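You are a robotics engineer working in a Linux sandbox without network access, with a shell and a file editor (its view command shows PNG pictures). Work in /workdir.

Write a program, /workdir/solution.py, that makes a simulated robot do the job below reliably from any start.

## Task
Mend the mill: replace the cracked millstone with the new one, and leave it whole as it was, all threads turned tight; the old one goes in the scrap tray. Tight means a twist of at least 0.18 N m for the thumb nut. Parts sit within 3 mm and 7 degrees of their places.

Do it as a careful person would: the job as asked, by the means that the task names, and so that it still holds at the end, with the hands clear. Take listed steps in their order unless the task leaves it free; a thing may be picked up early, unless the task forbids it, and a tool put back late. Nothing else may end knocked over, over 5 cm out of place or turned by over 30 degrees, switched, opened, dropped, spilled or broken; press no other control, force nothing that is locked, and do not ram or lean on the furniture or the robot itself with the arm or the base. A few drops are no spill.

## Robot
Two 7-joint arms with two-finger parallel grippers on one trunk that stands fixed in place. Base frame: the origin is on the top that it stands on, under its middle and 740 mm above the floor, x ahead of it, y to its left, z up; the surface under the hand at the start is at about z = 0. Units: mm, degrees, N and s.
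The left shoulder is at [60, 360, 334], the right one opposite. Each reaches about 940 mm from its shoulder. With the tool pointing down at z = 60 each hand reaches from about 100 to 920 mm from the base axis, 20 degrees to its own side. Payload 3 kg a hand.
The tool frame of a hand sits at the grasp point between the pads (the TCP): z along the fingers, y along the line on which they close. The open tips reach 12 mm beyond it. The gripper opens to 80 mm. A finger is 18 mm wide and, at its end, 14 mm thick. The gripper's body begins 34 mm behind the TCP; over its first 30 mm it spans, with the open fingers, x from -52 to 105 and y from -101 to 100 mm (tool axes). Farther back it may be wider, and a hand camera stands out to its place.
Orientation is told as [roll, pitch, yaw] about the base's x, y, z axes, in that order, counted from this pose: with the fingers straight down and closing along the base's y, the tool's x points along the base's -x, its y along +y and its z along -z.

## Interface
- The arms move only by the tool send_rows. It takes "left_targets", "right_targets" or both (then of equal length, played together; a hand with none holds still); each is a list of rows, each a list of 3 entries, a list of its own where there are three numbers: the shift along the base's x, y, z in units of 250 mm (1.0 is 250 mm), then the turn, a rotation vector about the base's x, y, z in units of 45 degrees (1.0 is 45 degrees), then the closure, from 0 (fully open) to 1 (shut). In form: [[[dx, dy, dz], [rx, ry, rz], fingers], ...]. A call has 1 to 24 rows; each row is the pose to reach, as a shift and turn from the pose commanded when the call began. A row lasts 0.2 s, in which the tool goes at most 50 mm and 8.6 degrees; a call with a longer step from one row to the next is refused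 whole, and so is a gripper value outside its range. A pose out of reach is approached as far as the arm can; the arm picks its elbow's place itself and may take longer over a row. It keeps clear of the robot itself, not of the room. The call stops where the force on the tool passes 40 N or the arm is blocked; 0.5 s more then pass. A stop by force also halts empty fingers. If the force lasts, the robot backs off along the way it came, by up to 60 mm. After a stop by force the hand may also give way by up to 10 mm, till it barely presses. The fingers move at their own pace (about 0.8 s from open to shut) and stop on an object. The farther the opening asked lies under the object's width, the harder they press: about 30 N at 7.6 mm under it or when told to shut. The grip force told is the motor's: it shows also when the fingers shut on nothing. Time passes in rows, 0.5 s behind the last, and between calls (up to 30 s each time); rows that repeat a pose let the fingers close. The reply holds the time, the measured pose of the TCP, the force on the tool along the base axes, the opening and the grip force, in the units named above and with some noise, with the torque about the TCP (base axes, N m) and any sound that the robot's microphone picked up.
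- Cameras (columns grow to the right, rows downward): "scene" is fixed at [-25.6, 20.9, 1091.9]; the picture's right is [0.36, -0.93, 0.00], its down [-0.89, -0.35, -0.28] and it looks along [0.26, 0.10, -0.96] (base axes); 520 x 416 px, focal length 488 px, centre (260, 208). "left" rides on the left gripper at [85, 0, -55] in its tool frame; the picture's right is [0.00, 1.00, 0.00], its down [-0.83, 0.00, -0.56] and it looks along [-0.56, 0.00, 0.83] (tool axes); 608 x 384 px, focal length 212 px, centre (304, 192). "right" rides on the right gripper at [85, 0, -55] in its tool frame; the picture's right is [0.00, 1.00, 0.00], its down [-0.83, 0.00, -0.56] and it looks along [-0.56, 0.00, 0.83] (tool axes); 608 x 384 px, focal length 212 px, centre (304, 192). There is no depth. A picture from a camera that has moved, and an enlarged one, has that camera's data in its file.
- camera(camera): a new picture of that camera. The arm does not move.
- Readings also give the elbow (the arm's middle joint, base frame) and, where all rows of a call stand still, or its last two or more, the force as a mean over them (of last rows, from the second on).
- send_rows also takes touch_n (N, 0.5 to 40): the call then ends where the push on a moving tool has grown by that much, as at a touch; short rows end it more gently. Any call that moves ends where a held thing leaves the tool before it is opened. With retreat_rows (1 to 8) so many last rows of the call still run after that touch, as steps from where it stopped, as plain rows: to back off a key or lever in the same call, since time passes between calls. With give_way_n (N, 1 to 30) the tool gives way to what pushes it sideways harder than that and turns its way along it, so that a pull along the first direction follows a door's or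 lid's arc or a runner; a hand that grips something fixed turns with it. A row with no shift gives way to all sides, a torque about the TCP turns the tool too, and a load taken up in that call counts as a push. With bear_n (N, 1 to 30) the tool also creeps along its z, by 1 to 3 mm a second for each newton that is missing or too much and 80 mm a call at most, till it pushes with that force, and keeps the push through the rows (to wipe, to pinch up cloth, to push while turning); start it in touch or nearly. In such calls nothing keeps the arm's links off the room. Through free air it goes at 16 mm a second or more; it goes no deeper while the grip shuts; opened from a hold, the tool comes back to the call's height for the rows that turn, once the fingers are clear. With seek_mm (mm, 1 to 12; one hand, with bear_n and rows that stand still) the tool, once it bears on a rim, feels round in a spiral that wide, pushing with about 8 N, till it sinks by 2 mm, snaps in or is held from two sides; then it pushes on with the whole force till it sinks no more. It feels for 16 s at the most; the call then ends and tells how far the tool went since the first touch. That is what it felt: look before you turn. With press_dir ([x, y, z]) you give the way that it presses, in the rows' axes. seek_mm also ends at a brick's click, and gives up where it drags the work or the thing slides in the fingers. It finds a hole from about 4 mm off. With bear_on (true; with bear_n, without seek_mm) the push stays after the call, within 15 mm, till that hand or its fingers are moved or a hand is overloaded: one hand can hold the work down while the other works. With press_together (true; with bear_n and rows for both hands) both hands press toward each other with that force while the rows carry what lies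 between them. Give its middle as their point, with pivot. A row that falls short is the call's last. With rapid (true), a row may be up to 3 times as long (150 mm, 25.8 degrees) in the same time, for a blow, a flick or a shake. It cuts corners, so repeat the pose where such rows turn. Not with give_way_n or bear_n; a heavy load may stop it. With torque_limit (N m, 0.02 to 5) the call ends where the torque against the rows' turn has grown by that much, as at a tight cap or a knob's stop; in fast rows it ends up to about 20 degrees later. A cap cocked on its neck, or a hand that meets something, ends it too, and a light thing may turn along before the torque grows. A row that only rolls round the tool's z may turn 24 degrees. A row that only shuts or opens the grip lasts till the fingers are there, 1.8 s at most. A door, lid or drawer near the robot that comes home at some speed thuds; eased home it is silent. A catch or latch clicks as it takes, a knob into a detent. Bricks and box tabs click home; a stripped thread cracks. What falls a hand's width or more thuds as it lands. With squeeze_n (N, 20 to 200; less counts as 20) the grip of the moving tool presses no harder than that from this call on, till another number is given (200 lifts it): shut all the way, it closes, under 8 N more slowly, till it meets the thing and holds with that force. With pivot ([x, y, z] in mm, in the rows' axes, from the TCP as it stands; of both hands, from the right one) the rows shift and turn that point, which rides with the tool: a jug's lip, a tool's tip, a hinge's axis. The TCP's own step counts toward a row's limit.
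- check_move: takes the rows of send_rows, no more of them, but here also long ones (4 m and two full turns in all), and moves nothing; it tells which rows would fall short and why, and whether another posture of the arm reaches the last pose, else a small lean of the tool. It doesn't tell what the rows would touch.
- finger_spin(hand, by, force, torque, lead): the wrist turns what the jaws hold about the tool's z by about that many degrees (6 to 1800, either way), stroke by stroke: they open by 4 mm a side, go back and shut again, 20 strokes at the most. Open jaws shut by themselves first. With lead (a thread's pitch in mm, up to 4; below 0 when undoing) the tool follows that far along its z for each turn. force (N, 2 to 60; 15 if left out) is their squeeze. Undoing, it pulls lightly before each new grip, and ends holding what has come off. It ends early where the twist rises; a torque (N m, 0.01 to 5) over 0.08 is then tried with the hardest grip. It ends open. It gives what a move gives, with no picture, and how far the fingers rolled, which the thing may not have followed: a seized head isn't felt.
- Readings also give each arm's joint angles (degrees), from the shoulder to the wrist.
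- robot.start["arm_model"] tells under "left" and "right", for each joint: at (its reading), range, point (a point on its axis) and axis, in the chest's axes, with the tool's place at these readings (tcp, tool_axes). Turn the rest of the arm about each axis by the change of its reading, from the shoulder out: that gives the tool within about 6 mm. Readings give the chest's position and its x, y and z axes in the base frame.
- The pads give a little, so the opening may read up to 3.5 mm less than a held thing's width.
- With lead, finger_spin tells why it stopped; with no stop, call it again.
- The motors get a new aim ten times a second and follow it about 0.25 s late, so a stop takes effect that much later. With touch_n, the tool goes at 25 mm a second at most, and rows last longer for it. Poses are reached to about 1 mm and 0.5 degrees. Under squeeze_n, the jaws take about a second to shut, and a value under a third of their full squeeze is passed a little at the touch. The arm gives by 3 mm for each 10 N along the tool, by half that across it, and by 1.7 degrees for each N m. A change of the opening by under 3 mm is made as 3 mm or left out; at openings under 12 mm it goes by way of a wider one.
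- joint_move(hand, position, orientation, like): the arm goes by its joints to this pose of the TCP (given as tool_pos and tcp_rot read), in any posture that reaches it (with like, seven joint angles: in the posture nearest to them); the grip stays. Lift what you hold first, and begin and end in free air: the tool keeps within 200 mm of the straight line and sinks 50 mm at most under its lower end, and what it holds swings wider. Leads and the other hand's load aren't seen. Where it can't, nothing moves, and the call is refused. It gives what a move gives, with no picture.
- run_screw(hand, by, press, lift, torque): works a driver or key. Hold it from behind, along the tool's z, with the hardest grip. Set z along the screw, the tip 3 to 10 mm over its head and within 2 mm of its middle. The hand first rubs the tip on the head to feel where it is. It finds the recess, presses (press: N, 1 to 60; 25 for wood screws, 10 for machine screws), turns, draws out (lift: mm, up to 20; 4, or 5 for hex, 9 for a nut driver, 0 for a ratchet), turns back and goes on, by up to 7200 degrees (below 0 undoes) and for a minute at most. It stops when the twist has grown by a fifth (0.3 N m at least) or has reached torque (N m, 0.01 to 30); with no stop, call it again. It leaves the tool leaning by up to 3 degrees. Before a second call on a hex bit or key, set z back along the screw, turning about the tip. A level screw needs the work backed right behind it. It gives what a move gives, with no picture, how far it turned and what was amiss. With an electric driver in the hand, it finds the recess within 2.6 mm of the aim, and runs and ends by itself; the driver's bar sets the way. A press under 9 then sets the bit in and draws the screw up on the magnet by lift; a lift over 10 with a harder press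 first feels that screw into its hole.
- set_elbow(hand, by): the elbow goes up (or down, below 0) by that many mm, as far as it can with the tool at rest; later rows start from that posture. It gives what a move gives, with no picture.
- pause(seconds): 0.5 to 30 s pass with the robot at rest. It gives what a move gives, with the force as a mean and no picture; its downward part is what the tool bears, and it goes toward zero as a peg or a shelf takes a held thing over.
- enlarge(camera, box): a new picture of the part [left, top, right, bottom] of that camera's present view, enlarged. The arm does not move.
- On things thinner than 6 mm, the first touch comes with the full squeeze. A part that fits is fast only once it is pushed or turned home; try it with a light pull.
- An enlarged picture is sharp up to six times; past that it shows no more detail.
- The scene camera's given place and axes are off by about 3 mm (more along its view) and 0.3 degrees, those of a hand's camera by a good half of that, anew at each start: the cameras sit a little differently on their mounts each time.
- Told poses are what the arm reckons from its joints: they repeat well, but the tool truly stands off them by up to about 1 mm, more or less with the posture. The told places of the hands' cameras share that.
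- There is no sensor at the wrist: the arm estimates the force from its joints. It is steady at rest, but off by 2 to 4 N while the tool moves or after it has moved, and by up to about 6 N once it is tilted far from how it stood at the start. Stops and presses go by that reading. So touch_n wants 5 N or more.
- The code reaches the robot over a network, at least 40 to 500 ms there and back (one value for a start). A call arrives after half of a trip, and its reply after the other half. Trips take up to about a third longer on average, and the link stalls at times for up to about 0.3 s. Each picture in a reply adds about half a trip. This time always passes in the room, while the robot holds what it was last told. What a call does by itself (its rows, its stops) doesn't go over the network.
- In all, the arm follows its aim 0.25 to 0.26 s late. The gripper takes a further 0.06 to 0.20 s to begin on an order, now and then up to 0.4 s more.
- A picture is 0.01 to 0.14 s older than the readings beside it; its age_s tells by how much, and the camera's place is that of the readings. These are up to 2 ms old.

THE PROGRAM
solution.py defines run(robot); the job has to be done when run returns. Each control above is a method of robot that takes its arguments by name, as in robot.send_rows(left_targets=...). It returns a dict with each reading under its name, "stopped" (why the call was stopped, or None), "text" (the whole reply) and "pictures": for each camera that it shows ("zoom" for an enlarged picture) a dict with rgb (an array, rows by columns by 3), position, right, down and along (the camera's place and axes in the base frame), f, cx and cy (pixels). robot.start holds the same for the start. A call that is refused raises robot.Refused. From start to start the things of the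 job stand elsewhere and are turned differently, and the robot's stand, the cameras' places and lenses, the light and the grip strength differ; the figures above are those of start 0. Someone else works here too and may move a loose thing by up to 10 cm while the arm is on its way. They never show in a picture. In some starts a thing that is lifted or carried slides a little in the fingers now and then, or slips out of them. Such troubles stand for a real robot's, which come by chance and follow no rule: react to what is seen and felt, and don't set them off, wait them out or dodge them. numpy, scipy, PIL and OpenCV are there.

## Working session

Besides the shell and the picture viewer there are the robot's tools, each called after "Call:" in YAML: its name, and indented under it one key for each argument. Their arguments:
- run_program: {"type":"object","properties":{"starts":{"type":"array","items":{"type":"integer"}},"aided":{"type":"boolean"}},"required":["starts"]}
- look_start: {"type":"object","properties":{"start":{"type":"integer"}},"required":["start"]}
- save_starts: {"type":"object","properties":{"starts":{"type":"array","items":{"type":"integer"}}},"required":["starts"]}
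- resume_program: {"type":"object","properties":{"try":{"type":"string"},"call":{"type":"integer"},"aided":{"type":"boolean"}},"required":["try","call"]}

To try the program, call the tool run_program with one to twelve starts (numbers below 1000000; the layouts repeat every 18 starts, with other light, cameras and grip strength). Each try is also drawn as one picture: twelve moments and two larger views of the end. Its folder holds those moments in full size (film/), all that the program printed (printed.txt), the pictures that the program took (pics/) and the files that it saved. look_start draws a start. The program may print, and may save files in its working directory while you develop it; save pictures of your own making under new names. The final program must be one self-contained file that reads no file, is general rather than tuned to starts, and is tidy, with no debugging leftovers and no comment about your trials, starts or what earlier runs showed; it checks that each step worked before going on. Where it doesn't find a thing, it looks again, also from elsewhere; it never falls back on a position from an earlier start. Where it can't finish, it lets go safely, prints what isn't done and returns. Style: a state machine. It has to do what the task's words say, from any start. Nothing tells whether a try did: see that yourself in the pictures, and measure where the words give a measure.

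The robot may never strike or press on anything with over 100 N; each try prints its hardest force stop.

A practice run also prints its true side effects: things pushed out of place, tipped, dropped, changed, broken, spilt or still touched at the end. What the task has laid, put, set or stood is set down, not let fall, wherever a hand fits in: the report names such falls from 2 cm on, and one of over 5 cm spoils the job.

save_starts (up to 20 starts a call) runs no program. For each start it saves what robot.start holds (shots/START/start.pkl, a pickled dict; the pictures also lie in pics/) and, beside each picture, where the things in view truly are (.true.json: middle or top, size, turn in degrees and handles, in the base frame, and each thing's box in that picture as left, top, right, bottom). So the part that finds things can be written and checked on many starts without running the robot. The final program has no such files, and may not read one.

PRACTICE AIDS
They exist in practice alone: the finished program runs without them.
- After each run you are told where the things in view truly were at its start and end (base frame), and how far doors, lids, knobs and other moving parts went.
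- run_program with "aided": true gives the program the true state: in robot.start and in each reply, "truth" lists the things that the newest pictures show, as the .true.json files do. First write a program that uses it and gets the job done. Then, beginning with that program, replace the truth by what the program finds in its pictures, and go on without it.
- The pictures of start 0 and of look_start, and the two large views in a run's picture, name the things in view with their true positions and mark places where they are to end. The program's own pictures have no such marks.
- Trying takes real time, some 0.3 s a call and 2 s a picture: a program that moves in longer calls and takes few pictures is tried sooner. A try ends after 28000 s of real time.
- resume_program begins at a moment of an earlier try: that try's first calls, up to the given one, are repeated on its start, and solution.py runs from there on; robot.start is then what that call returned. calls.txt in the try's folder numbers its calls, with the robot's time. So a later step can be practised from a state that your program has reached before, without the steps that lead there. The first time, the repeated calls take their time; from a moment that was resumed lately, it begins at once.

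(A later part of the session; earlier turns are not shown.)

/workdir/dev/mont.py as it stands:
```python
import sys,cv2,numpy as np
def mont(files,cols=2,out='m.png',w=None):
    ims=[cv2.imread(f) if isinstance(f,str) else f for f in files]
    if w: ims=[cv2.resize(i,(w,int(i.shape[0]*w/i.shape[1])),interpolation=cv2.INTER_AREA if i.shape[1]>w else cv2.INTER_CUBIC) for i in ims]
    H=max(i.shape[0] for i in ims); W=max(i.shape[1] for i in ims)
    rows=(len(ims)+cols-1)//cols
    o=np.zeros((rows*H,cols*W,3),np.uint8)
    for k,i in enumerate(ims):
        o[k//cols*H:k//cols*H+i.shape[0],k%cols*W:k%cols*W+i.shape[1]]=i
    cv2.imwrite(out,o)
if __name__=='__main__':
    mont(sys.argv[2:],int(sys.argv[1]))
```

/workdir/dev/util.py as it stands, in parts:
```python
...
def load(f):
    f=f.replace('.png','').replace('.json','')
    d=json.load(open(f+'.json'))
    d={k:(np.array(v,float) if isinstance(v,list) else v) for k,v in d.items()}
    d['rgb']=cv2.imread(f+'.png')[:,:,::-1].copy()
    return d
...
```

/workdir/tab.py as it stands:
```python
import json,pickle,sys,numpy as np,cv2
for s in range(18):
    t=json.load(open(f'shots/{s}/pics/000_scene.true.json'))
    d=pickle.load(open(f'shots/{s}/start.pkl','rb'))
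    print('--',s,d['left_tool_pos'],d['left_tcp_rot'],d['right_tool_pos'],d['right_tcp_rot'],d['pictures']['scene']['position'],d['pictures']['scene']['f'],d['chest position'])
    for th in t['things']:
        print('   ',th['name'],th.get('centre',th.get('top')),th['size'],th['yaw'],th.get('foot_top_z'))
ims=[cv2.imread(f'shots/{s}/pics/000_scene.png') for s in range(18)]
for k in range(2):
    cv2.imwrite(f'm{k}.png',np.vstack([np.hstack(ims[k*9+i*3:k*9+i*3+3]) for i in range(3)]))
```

```bash
cd /workdir; python tab.py | cut -c1-200; python -c "
import pickle
st=pickle.load(open('shots/0/start.pkl','rb'))
print(st.keys()); print(st['arm_model'])"; python - <<'E'
import sys; sys.path.insert(0,'dev')
from mont import mont
import glob
fs=[f'runs/012_start{s}/pics/004_right.png' for s in (1,3,6,8,10,11,13,14,15,16)]
mont(fs,3,'m.png')
E
```

```text
-- 0 [401.5, 377.9, 446.4] [0.0, 0.0, 0.1] [558.5, -38.6, 373.5] [0.0, 0.0, 0.0] [ -25.6   20.9 1091.9] 488.2 [0.1, -0.0, 334.2]
    new millstone [283.0, 387.0, 8.0] [58.0, 58.0, 16.0] 24.0 [0.0, 16.0]
    runner stone [360.0, 100.0, 107.0] [58.0, 58.0, 53.0] -90.0 [80.0, 133.0]
    mill crank [360.0, 61.0, 142.0] [108.0, 30.0, 44.0] -90.0 [120.0, 164.0]
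    thumb nut [360.0, 100.0, 145.0] [30.0, 30.0, 22.0] -90.0 [134.0, 156.0]
    cracked millstone [360.0, 100.0, 72.0] [58.0, 58.0, 16.0] -90.0 [64.0, 80.0]
    scrap tray [243.0, -90.0, 4.0] [134.0, 104.0] -70.0 None
    leaflet [599.0, 467.0, 133.0] [420.0, 193.0, 265.0] -86.0 [0.0, 265.0]
    poppy seed mill [348.0, 100.0, 75.0] [142.0, 166.0, 150.0] -90.0 [0.0, 150.0]
-- 1 [403.6, 384.7, 402.8] [0.0, 0.0, 0.1] [556.4, 59.2, 359.4] [0.0, 0.0, 0.1] [ 82.4 848.8 694. ] 499.2 [0.2, -0.1, 334.1]
    new millstone [275.0, 295.0, 8.0] [58.0, 58.0, 16.0] -44.0 [0.0, 16.0]
    runner stone [260.0, 150.0, 107.0] [58.0, 58.0, 53.0] -90.0 [80.0, 133.0]
    mill crank [260.0, 111.0, 142.0] [108.0, 30.0, 44.0] -90.0 [120.0, 164.0]
    thumb nut [260.0, 150.0, 145.0] [30.0, 30.0, 22.0] -90.0 [134.0, 156.0]
    cracked millstone [260.0, 150.0, 72.0] [58.0, 58.0, 16.0] -90.0 [64.0, 80.0]
    scrap tray [259.0, -119.0, 4.0] [134.0, 104.0] -90.0 None
    leaflet [547.0, 327.0, 133.0] [420.0, 193.0, 265.0] -91.0 [0.0, 265.0]
-- 2 [396.1, 468.4, 410.5] [0.0, 0.0, 0.3] [484.8, -19.4, 441.9] [0.0, 0.0, 0.0] [  72.7  134.3 1128.2] 528.2 [0.0, 0.2, 334.0]
    new millstone [349.0, 362.0, 8.0] [58.0, 58.0, 16.0] -109.0 [0.0, 16.0]
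    runner stone [310.0, 150.0, 107.0] [58.0, 58.0, 53.0] -90.0 [80.0, 133.0]
    mill crank [310.0, 111.0, 142.0] [108.0, 30.0, 44.0] -90.0 [120.0, 164.0]
    thumb nut [310.0, 150.0, 145.0] [30.0, 30.0, 22.0] -90.0 [134.0, 156.0]
    cracked millstone [310.0, 150.0, 72.0] [58.0, 58.0, 16.0] -90.0 [64.0, 80.0]
    scrap tray [156.0, -96.0, 4.0] [134.0, 104.0] -104.0 None
    leaflet [575.0, 378.0, 133.0] [420.0, 193.0, 265.0] -79.0 [0.0, 265.0]
-- 3 [589.4, 360.4, 434.1] [0.0, 0.0, 0.0] [555.4, -144.6, 377.7] [0.0, 0.0, 0.0] [-480.8 -271.5  945.9] 571.5 [-0.1, 0.0, 334.1]
    new millstone [436.0, 79.0, 8.0] [58.0, 58.0, 16.0] -119.0 [0.0, 16.0]
    runner stone [325.0, 99.0, 107.0] [58.0, 58.0, 53.0] -135.0 [80.0, 133.0]
    mill crank [298.0, 71.0, 142.0] [108.0, 30.0, 44.0] -135.0 [120.0, 164.0]
    thumb nut [325.0, 99.0, 145.0] [30.0, 30.0, 22.0] -135.0 [134.0, 156.0]
    cracked millstone [325.0, 99.0, 72.0] [58.0, 58.0, 16.0] -135.0 [64.0, 80.0]
    scrap tray [251.0, -70.0, 4.0] [134.0, 104.0] -147.0 None
    leaflet [672.0, 251.0, 133.0] [420.0, 193.0, 265.0] -122.0 [0.0, 265.0]
-- 4 [506.5, 139.6, 435.8] [0.0, 0.0, 0.0] [497.1, -264.4, 385.4] [0.0, 0.0, 0.0] [ -83.7   26.1 1092.6] 571.5 [0.0, 0.1, 334.1]
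    new millstone [289.0, 137.0, 8.0] [58.0, 58.0, 16.0] -145.0 [0.0, 16.0]
    runner stone [360.0, 0.0, 107.0] [58.0, 58.0, 53.0] -90.0 [80.0, 133.0]
    mill crank [360.0, -39.0, 142.0] [108.0, 30.0, 44.0] -90.0 [120.0, 164.0]
    thumb nut [360.0, 0.0, 145.0] [30.0, 30.0, 22.0] -90.0 [134.0, 156.0]
    cracked millstone [360.0, 0.0, 72.0] [58.0, 58.0, 16.0] -90.0 [64.0, 80.0]
    scrap tray [437.0, -177.0, 4.0] [134.0, 104.0] -108.0 None
    scrap tray [437.0, -177.0, 15.0] [140.0, 110.0, 30.0] -108.0 [0.0, 30.0]
    leaflet [492.0, 354.0, 133.0] [420.0, 193.0, 265.0] -78.0 [0.0, 265.0]
-- 5 [561.7, 248.8, 350.5] [0.0, 0.1, 0.1] [539.8, -211.3, 380.0] [0.0, 0.0, 0.0] [  -3.6  -10.8 1086.4] 571.5 [0.0, -0.1, 334.0]
    new millstone [291.0, 219.0, 8.0] [58.0, 58.0, 16.0] -81.0 [0.0, 16.0]
    runner stone [360.0, 0.0, 107.0] [58.0, 58.0, 53.0] -90.0 [80.0, 133.0]
    mill crank [360.0, -39.0, 142.0] [108.0, 30.0, 44.0] -90.0 [120.0, 164.0]
    thumb nut [360.0, 0.0, 145.0] [30.0, 30.0, 22.0] -90.0 [134.0, 156.0]
    cracked millstone [360.0, 0.0, 72.0] [58.0, 58.0, 16.0] -90.0 [64.0, 80.0]
    scrap tray [374.0, -234.0, 4.0] [134.0, 104.0] -72.0 None
    leaflet [570.0, 282.0, 133.0] [420.0, 193.0, 265.0] -93.0 [0.0, 265.0]
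    scrap tray [374.0, -234.0, 15.0] [140.0, 110.0, 30.0] -72.0 [0.0, 30.0]
    poppy seed mill [348.0, 0.0, 75.0] [142.0, 166.0, 150.0] -90.0 [0.0, 150.0]
-- 6 [462.5, 487.1, 356.6] [0.0, 0.0, 0.0] [480.5, 67.6, 447.2] [0.1, 0.0, 0.1] [-135.4 -353.5  870.1] 465.9 [0.0, -0.1, 334.1]
    new millstone [285.0, 279.0, 8.0] [58.0, 58.0, 16.0] -176.0 [0.0, 16.0]
    runner stone [210.0, 200.0, 107.0] [58.0, 58.0, 53.0] -90.0 [80.0, 133.0]
    mill crank [210.0, 161.0, 142.0] [108.0, 30.0, 44.0] -90.0 [120.0, 164.0]
    thumb nut [210.0, 200.0, 145.0] [30.0, 30.0, 22.0] -90.0 [134.0, 156.0]
    cracked millstone [210.0, 200.0, 72.0] [58.0, 58.0, 16.0] -90.0 [64.0, 80.0]
    scrap tray [272.0, -111.0, 4.0] [134.0, 104.0] -104.0 None
    leaflet [498.0, 404.0, 133.0] [420.0, 193.0, 265.0] -92.0 [0.0, 265.0]
-- 7 [472.9, 319.0, 395.2] [0.0, 0.0, 0.0] [648.8, -197.7, 359.2] [0.0, 0.0, -0.2] [-10.3 828.4 683.2] 569.3 [-0.1, -0.1, 333.9]
    new millstone [381.0, 185.0, 8.0] [58.0, 58.0, 16.0] -22.0 [0.0, 16.0]
    runner stone [310.0, 50.0, 107.0] [58.0, 58.0, 53.0] -90.0 [80.0, 133.0]
    mill crank [310.0, 11.0, 142.0] [108.0, 30.0, 44.0] -90.0 [120.0, 164.0]
    thumb nut [310.0, 50.0, 145.0] [30.0, 30.0, 22.0] -90.0 [134.0, 156.0]
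    cracked millstone [310.0, 50.0, 72.0] [58.0, 58.0, 16.0] -90.0 [64.0, 80.0]
    scrap tray [268.0, -128.0, 4.0] [134.0, 104.0] -116.0 None
    leaflet [574.0, 289.0, 133.0] [420.0, 193.0, 265.0] -93.0 [0.0, 265.0]
-- 8 [429.3, 516.8, 368.9] [0.0, 0.0, 0.0] [483.6, 34.3, 369.7] [0.0, -0.1, 0.1] [ -26.7 1131.3  722.6] 476.7 [-0.1, -0.1, 334.0]
    new millstone [158.0, 193.0, 8.0] [58.0, 58.0, 16.0] 56.0 [0.0, 16.0]
    runner stone [260.0, 200.0, 107.0] [58.0, 58.0, 53.0] -90.0 [80.0, 133.0]
    mill crank [260.0, 161.0, 142.0] [108.0, 30.0, 44.0] -90.0 [120.0, 164.0]
    thumb nut [260.0, 200.0, 145.0] [30.0, 30.0, 22.0] -90.0 [134.0, 156.0]
    cracked millstone [260.0, 200.0, 72.0] [58.0, 58.0, 16.0] -90.0 [64.0, 80.0]
    scrap tray [353.0, -88.0, 4.0] [134.0, 104.0] -77.0 None
    leaflet [471.0, 583.0, 133.0] [420.0, 193.0, 265.0] -95.0 [0.0, 265.0]
    scrap tray [353.0, -88.0, 15.0] [140.0, 110.0, 30.0] -77.0 [0.0, 30.0]
    poppy seed mill [248.0, 200.0, 75.0] [142.0, 166.0, 150.0] -90.0 [0.0, 150.0]
-- 9 [585.3, 214.7, 358.6] [0.0, 0.0, 0.0] [592.1, -295.9, 420.7] [0.0, 0.0, 0.0] [-745.3 -573.3 1463.1] 571.5 [-0.0, -0.1, 334.1]
    new millstone [279.0, 247.0, 8.0] [58.0, 58.0, 16.0] 121.0 [0.0, 16.0]
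    runner stone [360.0, 0.0, 107.0] [58.0, 58.0, 53.0] -90.0 [80.0, 133.0]
    mill crank [360.0, -39.0, 142.0] [108.0, 30.0, 44.0] -90.0 [120.0, 164.0]
    thumb nut [360.0, 0.0, 145.0] [30.0, 30.0, 22.0] -90.0 [134.0, 156.0]
    cracked millstone [360.0, 0.0, 72.0] [58.0, 58.0, 16.0] -90.0 [64.0, 80.0]
    leaflet [547.0, 363.0, 133.0] [420.0, 193.0, 265.0] -108.0 [0.0, 265.0]
-- 10 [462.9, 280.5, 349.8] [0.0, 0.1, 0.0] [464.9, -138.9, 341.6] [0.0, 0.0, 0.0] [453.4 796.7 857.4] 484.8 [0.1, -0.1, 334.2]
    new millstone [453.0, 109.0, 8.0] [58.0, 58.0, 16.0] 54.0 [0.0, 16.0]
    runner stone [325.0, 99.0, 107.0] [58.0, 58.0, 53.0] -135.0 [80.0, 133.0]
    mill crank [298.0, 71.0, 142.0] [108.0, 30.0, 44.0] -135.0 [120.0, 164.0]
    thumb nut [325.0, 99.0, 145.0] [30.0, 30.0, 22.0] -135.0 [134.0, 156.0]
    cracked millstone [325.0, 99.0, 72.0] [58.0, 58.0, 16.0] -135.0 [64.0, 80.0]
    scrap tray [164.0, -135.0, 4.0] [134.0, 104.0] -173.0 None
    poppy seed mill [317.0, 108.0, 75.0] [142.0, 166.0, 150.0] -135.0 [0.0, 150.0]
    leaflet [726.0, 86.0, 133.0] [420.0, 193.0, 265.0] -139.0 [0.0, 265.0]
    scrap tray [164.0, -135.0, 15.0] [140.0, 110.0, 30.0] -173.0 [0.0, 30.0]
-- 11 [664.7, 156.3, 377.8] [0.0, 0.0, 0.1] [339.4, -359.5, 376.9] [-0.1, 0.1, 0.2] [648.5 885.3 597.6] 468.8 [0.0, 0.0, 334.1]
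    new millstone [184.0, 103.0, 8.0] [58.0, 58.0, 16.0] -18.0 [0.0, 16.0]
    runner stone [219.0, -7.0, 107.0] [58.0, 58.0, 53.0] -135.0 [80.0, 133.0]
    mill crank [192.0, -35.0, 142.0] [108.0, 30.0, 44.0] -135.0 [120.0, 164.0]
    thumb nut [219.0, -7.0, 145.0] [30.0, 30.0, 22.0] -135.0 [134.0, 156.0]
    cracked millstone [219.0, -7.0, 72.0] [58.0, 58.0, 16.0] -135.0 [64.0, 80.0]
    leaflet [605.0, 151.0, 133.0] [420.0, 193.0, 265.0] -136.0 [0.0, 265.0]
-- 12 [541.0, 240.7, 345.7] [0.0, 0.0, 0.0] [507.0, -216.2, 392.5] [0.0, 0.0, 0.0] [ -78.2  129.4 1110.3] 455.6 [0.1, -0.0, 334.0]
    new millstone [206.0, 210.0, 8.0] [58.0, 58.0, 16.0] -46.0 [0.0, 16.0]
    runner stone [310.0, 50.0, 107.0] [58.0, 58.0, 53.0] -90.0 [80.0, 133.0]
    mill crank [310.0, 11.0, 142.0] [108.0, 30.0, 44.0] -90.0 [120.0, 164.0]
    thumb nut [310.0, 50.0, 145.0] [30.0, 30.0, 22.0] -90.0 [134.0, 156.0]
    cracked millstone [310.0, 50.0, 72.0] [58.0, 58.0, 16.0] -90.0 [64.0, 80.0]
    scrap tray [361.0, -248.0, 4.0] [134.0, 104.0] -99.0 None
    leaflet [560.0, 278.0, 133.0] [420.0, 193.0, 265.0] -102.0 [0.0, 265.0]
    scrap tray [361.0, -248.0, 15.0] [140.0, 110.0, 30.0] -99.0 [0.0, 30.0]
    poppy seed mill [298.0, 50.0, 75.0] [142.0, 166.0, 150.0] -90.0 [0.0, 150.0]
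-- 13 [496.7, 286.6, 343.5] [0.0, 0.0, 0.0] [516.1, -183.7, 442.5] [-0.1, 0.0, 0.0] [-591.9  263.8 1068.8] 571.5 [-0.1, 0.0, 333.9]
    new millstone [279.0, 191.0, 8.0] [58.0, 58.0, 16.0] -56.0 [0.0, 16.0]
    runner stone [255.0, 28.0, 107.0] [58.0, 58.0, 53.0] -135.0 [80.0, 133.0]
    mill crank [227.0, 1.0, 142.0] [108.0, 30.0, 44.0] -135.0 [120.0, 164.0]
    thumb nut [255.0, 28.0, 145.0] [30.0, 30.0, 22.0] -135.0 [134.0, 156.0]
    cracked millstone [255.0, 28.0, 72.0] [58.0, 58.0, 16.0] -135.0 [64.0, 80.0]
    scrap tray [101.0, -99.0, 4.0] [134.0, 104.0] -107.0 None
    leaflet [596.0, 25.0, 133.0] [420.0, 193.0, 265.0] -149.0 [0.0, 265.0]
-- 14 [411.5, 556.2, 449.1] [0.0, 0.0, 0.0] [478.9, 73.7, 416.4] [0.0, 0.0, 0.2] [-93.5 725.4 935.6] 571.5 [-0.1, -0.1, 333.9]
    new millstone [303.0, 411.0, 8.0] [58.0, 58.0, 16.0] -108.0 [0.0, 16.0]
    runner stone [260.0, 150.0, 107.0] [58.0, 58.0, 53.0] -90.0 [80.0, 133.0]
    mill crank [260.0, 111.0, 142.0] [108.0, 30.0, 44.0] -90.0 [120.0, 164.0]
    thumb nut [260.0, 150.0, 145.0] [30.0, 30.0, 22.0] -90.0 [134.0, 156.0]
    cracked millstone [260.0, 150.0, 72.0] [58.0, 58.0, 16.0] -90.0 [64.0, 80.0]
    leaflet [501.0, 503.0, 133.0] [420.0, 193.0, 265.0] -90.0 [0.0, 265.0]
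-- 15 [495.0, 445.6, 425.4] [0.0, 0.0, 0.0] [558.1, -41.9, 358.4] [0.0, 0.0, 0.0] [-32.  970.2 715.7] 461.3 [0.2, -0.1, 334.1]
    new millstone [218.0, 188.0, 8.0] [58.0, 58.0, 16.0] -90.0 [0.0, 16.0]
    runner stone [310.0, 150.0, 107.0] [58.0, 58.0, 53.0] -90.0 [80.0, 133.0]
    mill crank [310.0, 111.0, 142.0] [108.0, 30.0, 44.0] -90.0 [120.0, 164.0]
    thumb nut [310.0, 150.0, 145.0] [30.0, 30.0, 22.0] -90.0 [134.0, 156.0]
    cracked millstone [310.0, 150.0, 72.0] [58.0, 58.0, 16.0] -90.0 [64.0, 80.0]
    leaflet [440.0, 484.0, 133.0] [420.0, 193.0, 265.0] -105.0 [0.0, 265.0]
-- 16 [471.6, 463.9, 403.7] [0.0, -0.1, 0.0] [479.7, -72.1, 388.7] [0.0, 0.0, 0.0] [ -49.5  141.8 1126.6] 571.5 [0.1, -0.2, 334.1]
    new millstone [347.0, 50.0, 8.0] [58.0, 58.0, 16.0] -95.0 [0.0, 16.0]
    runner stone [310.0, 150.0, 107.0] [58.0, 58.0, 53.0] -90.0 [80.0, 133.0]
    mill crank [310.0, 111.0, 142.0] [108.0, 30.0, 44.0] -90.0 [120.0, 164.0]
    thumb nut [310.0, 150.0, 145.0] [30.0, 30.0, 22.0] -90.0 [134.0, 156.0]
    cracked millstone [310.0, 150.0, 72.0] [58.0, 58.0, 16.0] -90.0 [64.0, 80.0]
    scrap tray [201.0, -86.0, 4.0] [134.0, 104.0] -92.0 None
    leaflet [545.0, 448.0, 133.0] [420.0, 193.0, 265.0] -94.0 [0.0, 265.0]
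-- 17 [437.0, 346.5, 366.6] [-0.1, 0.1, -0.2] [604.0, -157.1, 372.2] [0.0, 0.0, 0.0] [-41.5 893.9 692.8] 477.7 [0.1, 0.1, 334.1]
    new millstone [259.0, 240.0, 8.0] [58.0, 58.0, 16.0] 120.0 [0.0, 16.0]
    runner stone [360.0, 100.0, 107.0] [58.0, 58.0, 53.0] -90.0 [80.0, 133.0]
    mill crank [360.0, 61.0, 142.0] [108.0, 30.0, 44.0] -90.0 [120.0, 164.0]
    thumb nut [360.0, 100.0, 145.0] [30.0, 30.0, 22.0] -90.0 [134.0, 156.0]
    cracked millstone [360.0, 100.0, 72.0] [58.0, 58.0, 16.0] -90.0 [64.0, 80.0]
    leaflet [509.0, 436.0, 133.0] [420.0, 193.0, 265.0] -82.0 [0.0, 265.0]
    poppy seed mill [348.0, 100.0, 75.0] [142.0, 166.0, 150.0] -90.0 [0.0, 150.0]
dict_keys(['stopped', 'text', 'time', 'left_tool_pos', 'left_tcp_rot', 'left_contact_force', 'left_moment', 'left_width', 'left_grip_force', 'left_joint angles', 'left_elbow', 'right_tool_pos', 'right_tcp_rot', 'right_contact_force', 'right_moment', 'right_width', 'right_grip_force', 'right_joint angles', 'right_elbow', 'chest position', 'chest axes', 'pictures', 'arm_model'])
{'left': {'at': [1.78, -39.76, -3.52, 138.35, -2.29, 81.32, -0.53], 'range': [[-164.0, 164.0], [-99.0, 99.0], [-164.0, 164.0], [6.0, 174.0], [-164.0, 164.0], [-33.0, 179.0], [-209.0, 119.0]], 'point': [[60.0, 360.0, 0.0], [60.0, 360.0, 0.0], [-142.0, 366.3, 243.0], [-78.6, 369.4, 295.6], [313.4, 376.6, 319.4], [313.4, 376.6, 319.4], [401.5, 377.6, 212.5]], 'axis': [[0.0, 0.0, -1.0], [0.031, 0.9995, 0.0], [0.6393, -0.0198, -0.7687], [-0.0162, 0.9991, -0.0392], [-0.9886, -0.0101, 0.1502], [-0.0102, 1.0, 0.0003], [-0.0007, -0.0003, 1.0]], 'slides': [False, False, False, False, False, False, False], 'tcp': [401.5, 377.6, 112.5], 'tool_axes': [[-1.0, -0.0009, -0.0007], [-0.0009, 1.0, 0.0003], [0.0007, 0.0003, -1.0]]}, 'right': {'at': [27.87, 6.3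, 5.17, 104.46, -0.64, 69.23, 33.24], 'range': [[-164.0, 164.0], [-99.0, 99.0], [-164.0, 164.0], [6.0, 174.0], [-164.0, 164.0], [-33.0, 179.0], [-209.0, 119.0]], 'point': [[60.0, -360.0, 0.0], [60.0, -360.0, 0.0], [90.7, -343.8, 314.1], [159.4, -299.0, 305.1], [484.7, -87.0, 246.3], [484.7, -87.0, 246.3], [558.4, -38.7, 139.4]], 'axis': [[0.0, 0.0, 1.0], [-0.4675, 0.884, 0.0], [0.0971, 0.0513, 0.994], [-0.5448, 0.8385, 0.0099], [0.7823, 0.5125, -0.354], [-0.5481, 0.8364, -0.0005], [0.0007, -0.0001, -1.0]], 'slides': [False, False, False, False, False, False, False], 'tcp': [558.5, -38.7, 39.4], 'tool_axes': [[-1.0, -0.0001, -0.0007], [-0.0001, 1.0, -0.0001], [0.0007, -0.0001, -1.0]]}}[ WARN:0@0.055] global loadsave.cpp:275 findDecoder imread_('runs/012_start11/pics/004_right.png'): can't open/read file: check file path/integrity
Traceback (most recent call last):
  File "<stdin>", line 5, in <module>
  File "/workdir/dev/mont.py", line 5, in mont
    H=max(i.shape[0] for i in ims); W=max(i.shape[1] for i in ims)
  File "/workdir/dev/mont.py", line 5, in <genexpr>
    H=max(i.shape[0] for i in ims); W=max(i.shape[1] for i in ims)
          ^^^^^^^
AttributeError: 'NoneType' object has no attribute 'shape'
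```

View /workdir/m.png

```text
The path /workdir/m.png does not exist. Please provide a valid path.
```

View /workdir/start0/pics/000_scene.png

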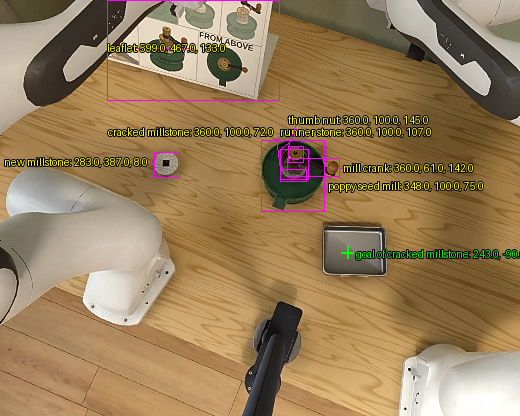

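```bash
cd /workdir; python - <<'E'
import sys,pickle; sys.path.insert(0,'dev')
from mont import mont
import glob
A=[];B=[]
for s in (1,3,6,8,10,11,13,14,15,16):
    log,truth=pickle.load(open(f'runs/012_start{s}/log.pkl','rb'))
    for tag,pic,pose in log:
        if tag=='s1': A.append(pic['rgb'][:,:,::-1].copy())
        if tag=='m1z': B.append(pic['rgb'][:,:,::-1].copy())
print([l[0] for l in log])
mont(A,3,'m.png'); mont(B,3,'m1.png')
E
```

```text
['left', 's1', 's2', 'm0', 'm0z', 'm1', 'm1z', 'm2', 'm2z', 'stone', 'stonez', 'tray']
```

View /workdir/m.png

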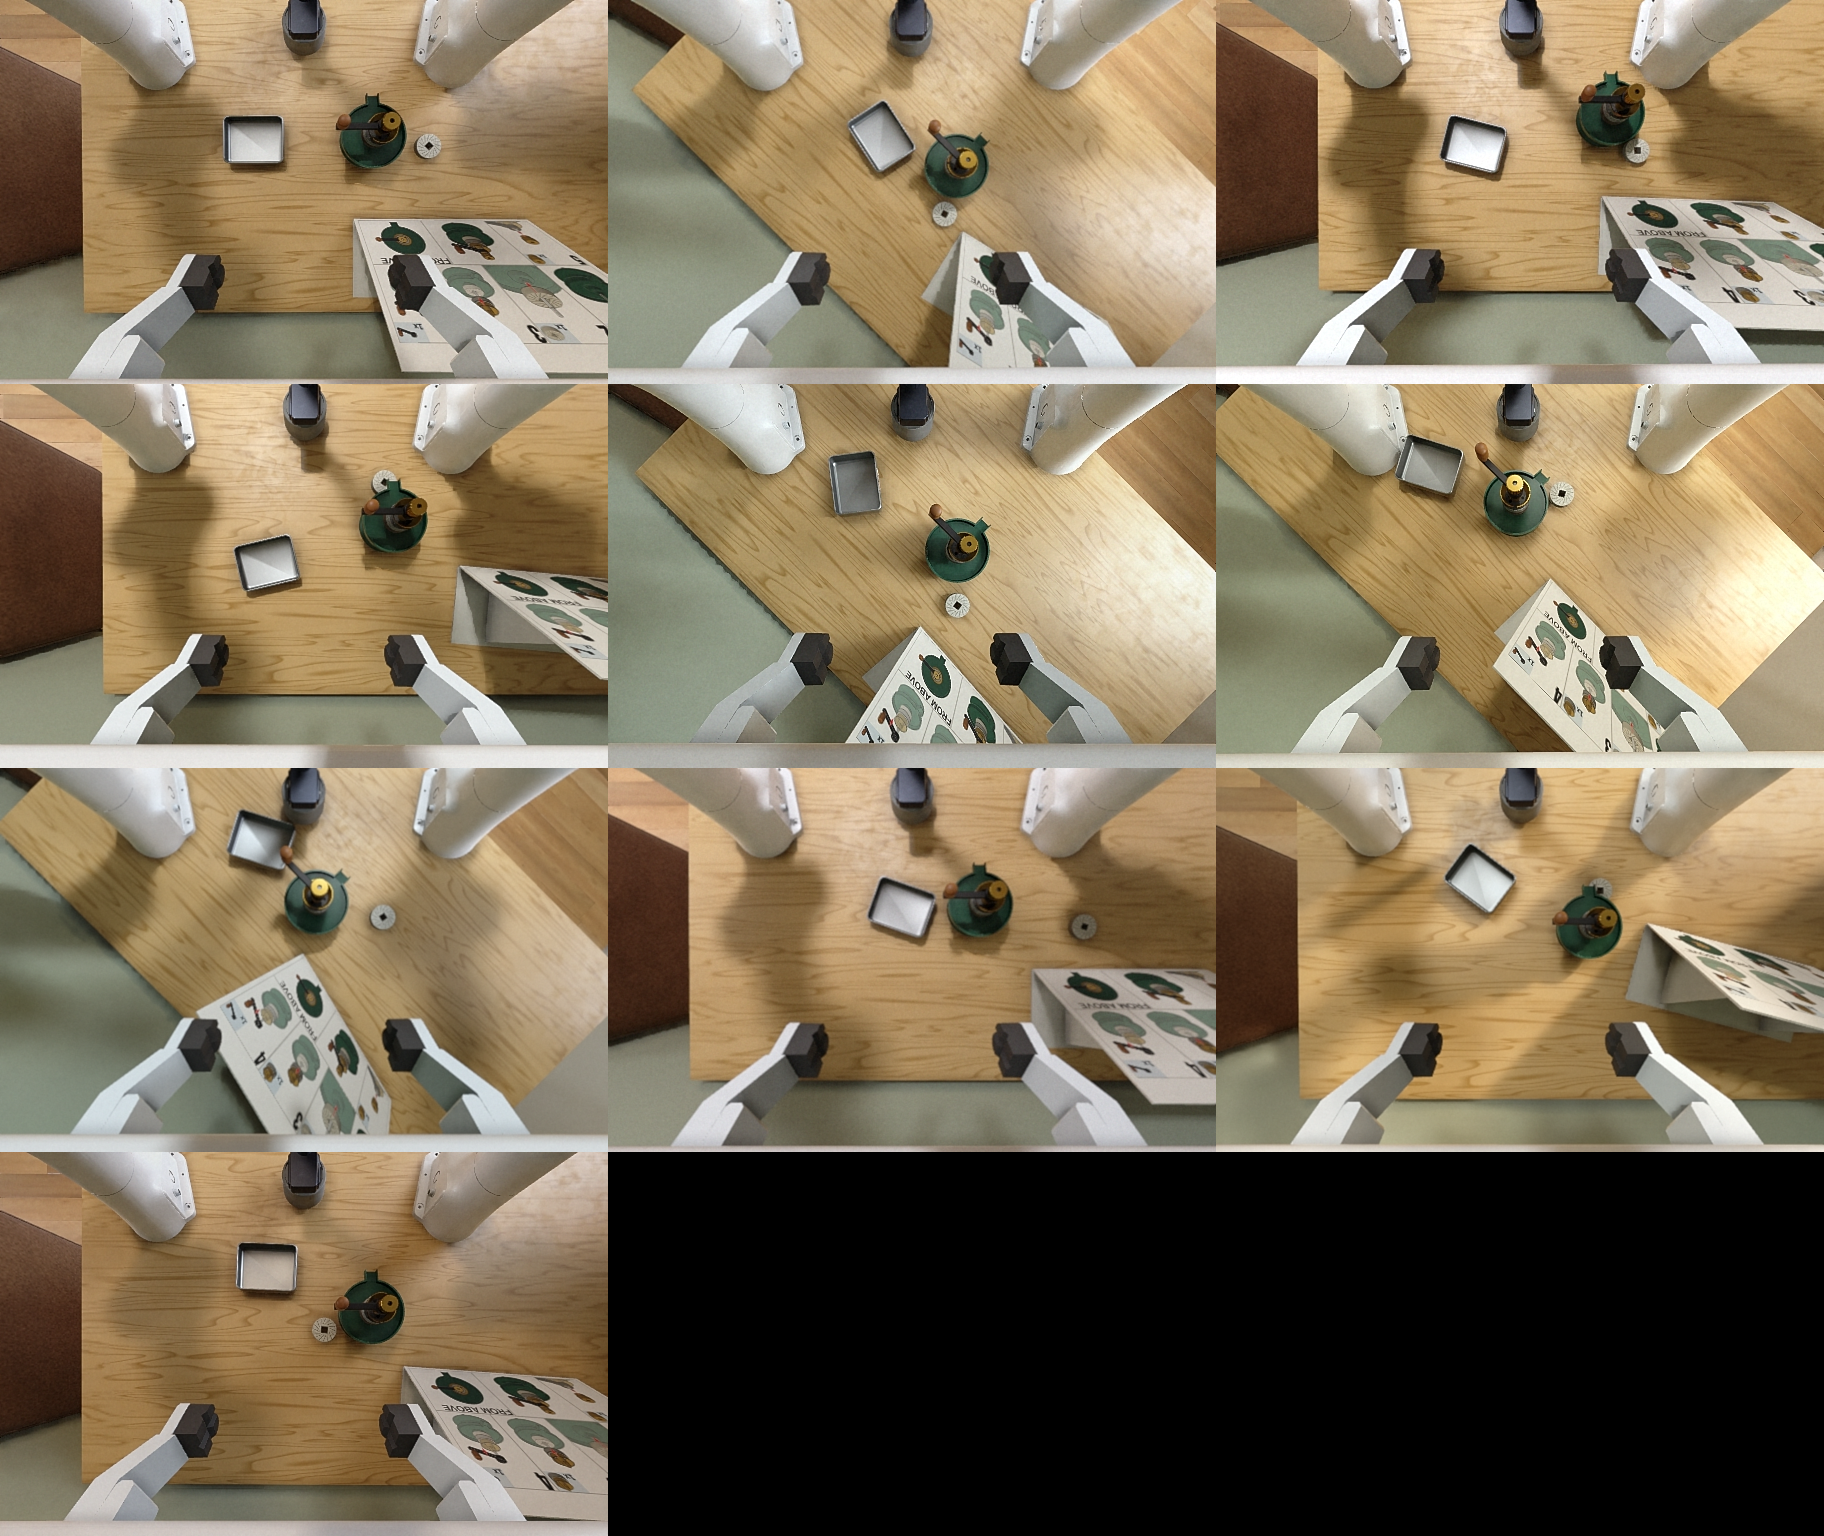

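View /workdir/m1.png

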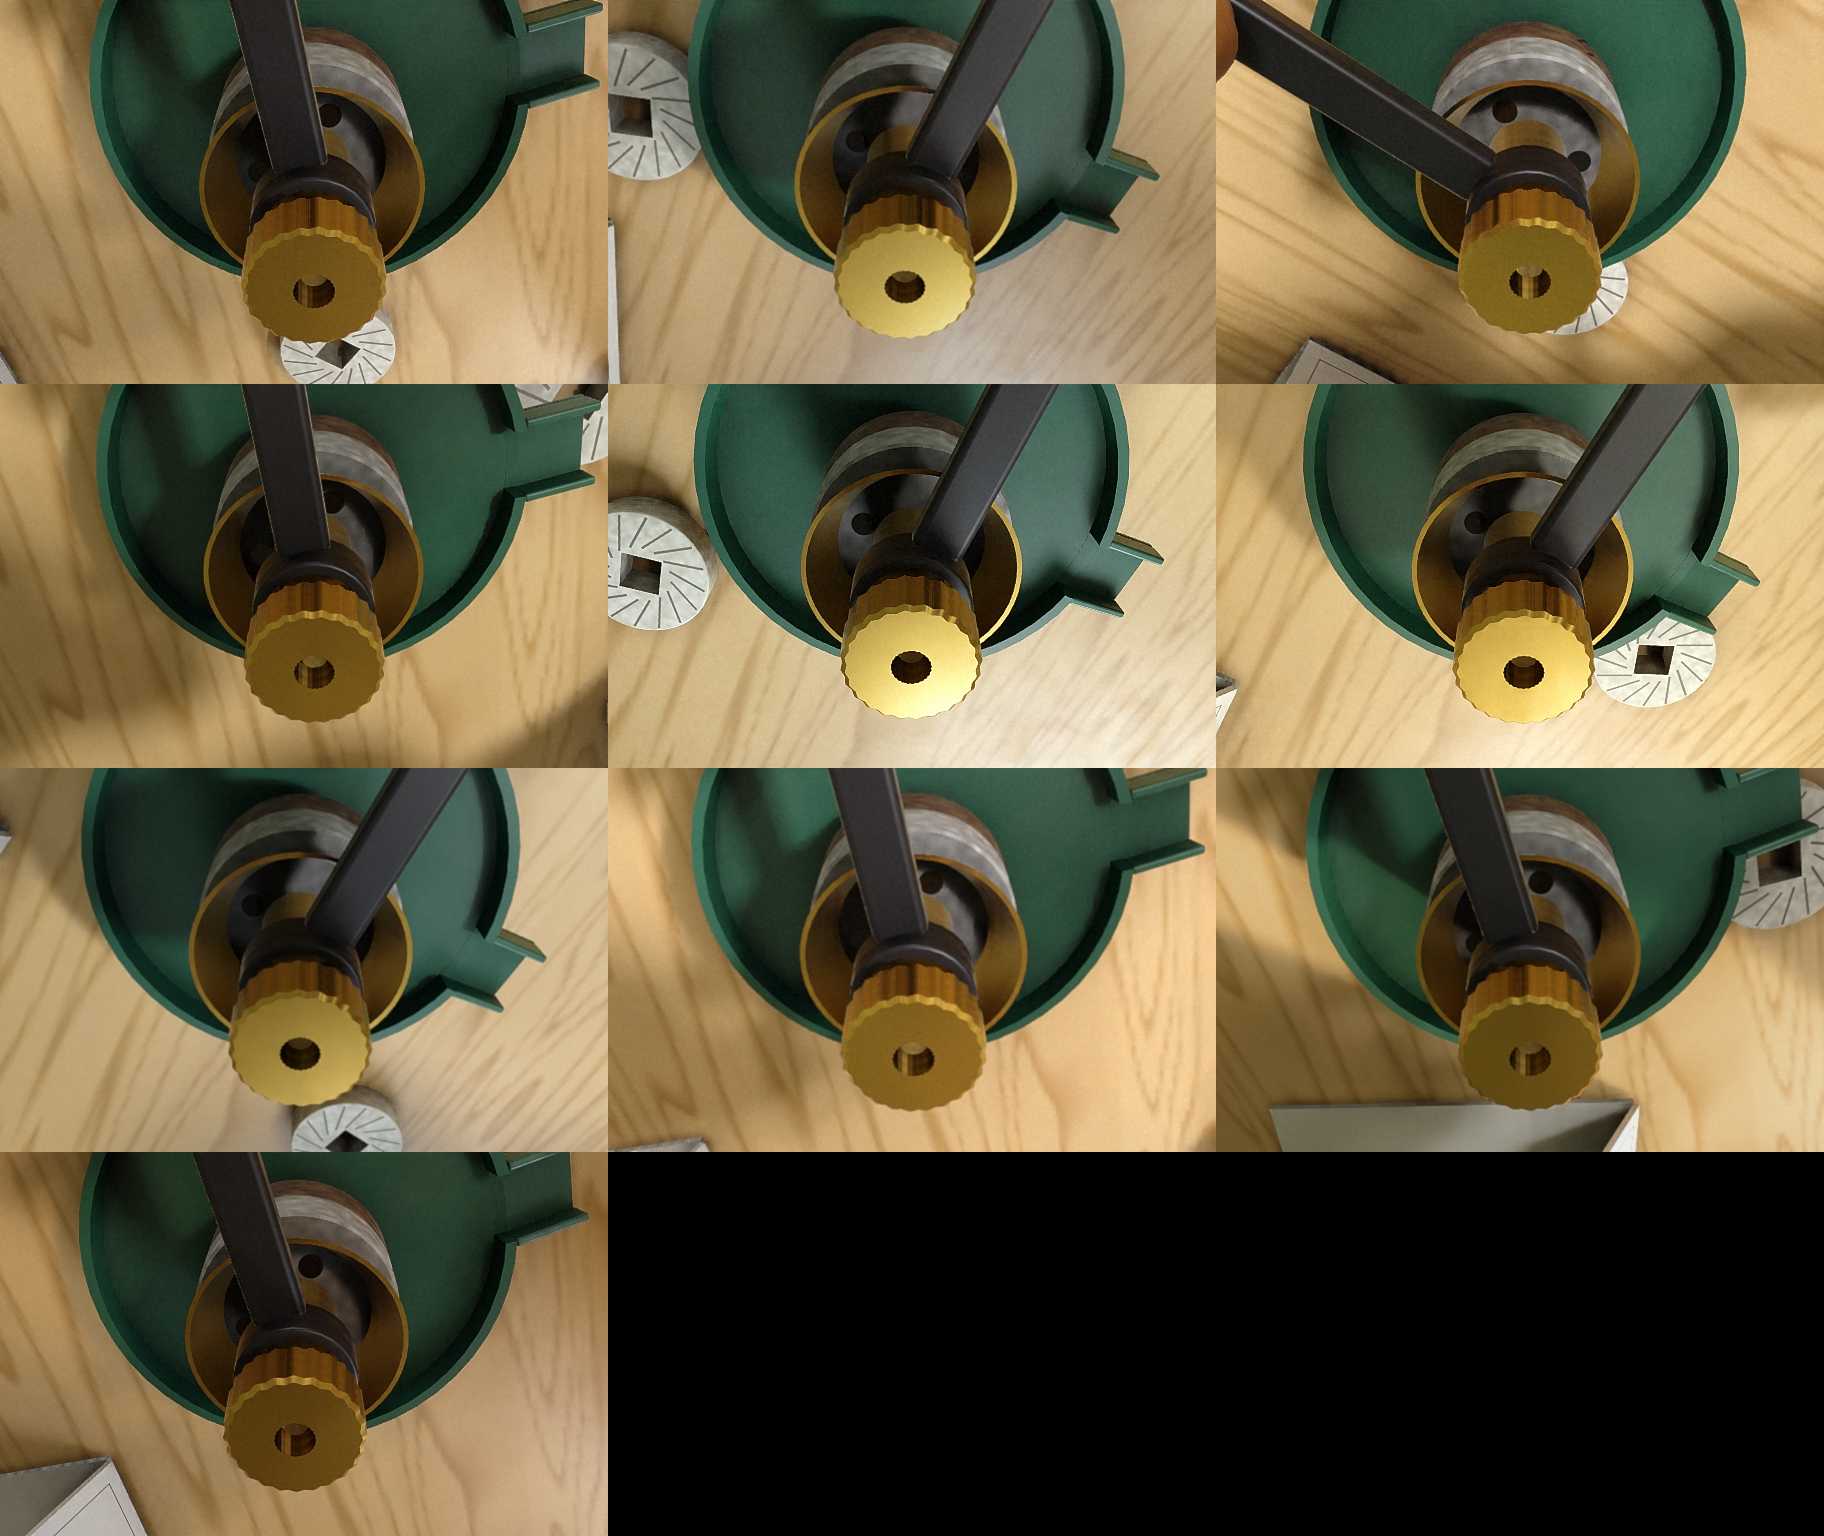

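```bash
cd /workdir; python - <<'E'
import sys,pickle,cv2; sys.path.insert(0,'dev')
from mont import mont
import glob
A=[]
for r in ('005','006','007','008','009'):
    for f in sorted(glob.glob(f'runs/{r}_start0/pics/*.png')):
        if '/000_' in f: continue
        im=cv2.imread(f); cv2.putText(im,f[5:8]+f[-14:],(5,20),0,.7,(0,0,255),2); A.append(im)
print(len(A))
mont(A[:25],5,'m.png',w=400); mont(A[25:50],5,'m1.png',w=400)
E
```

```text
50
```

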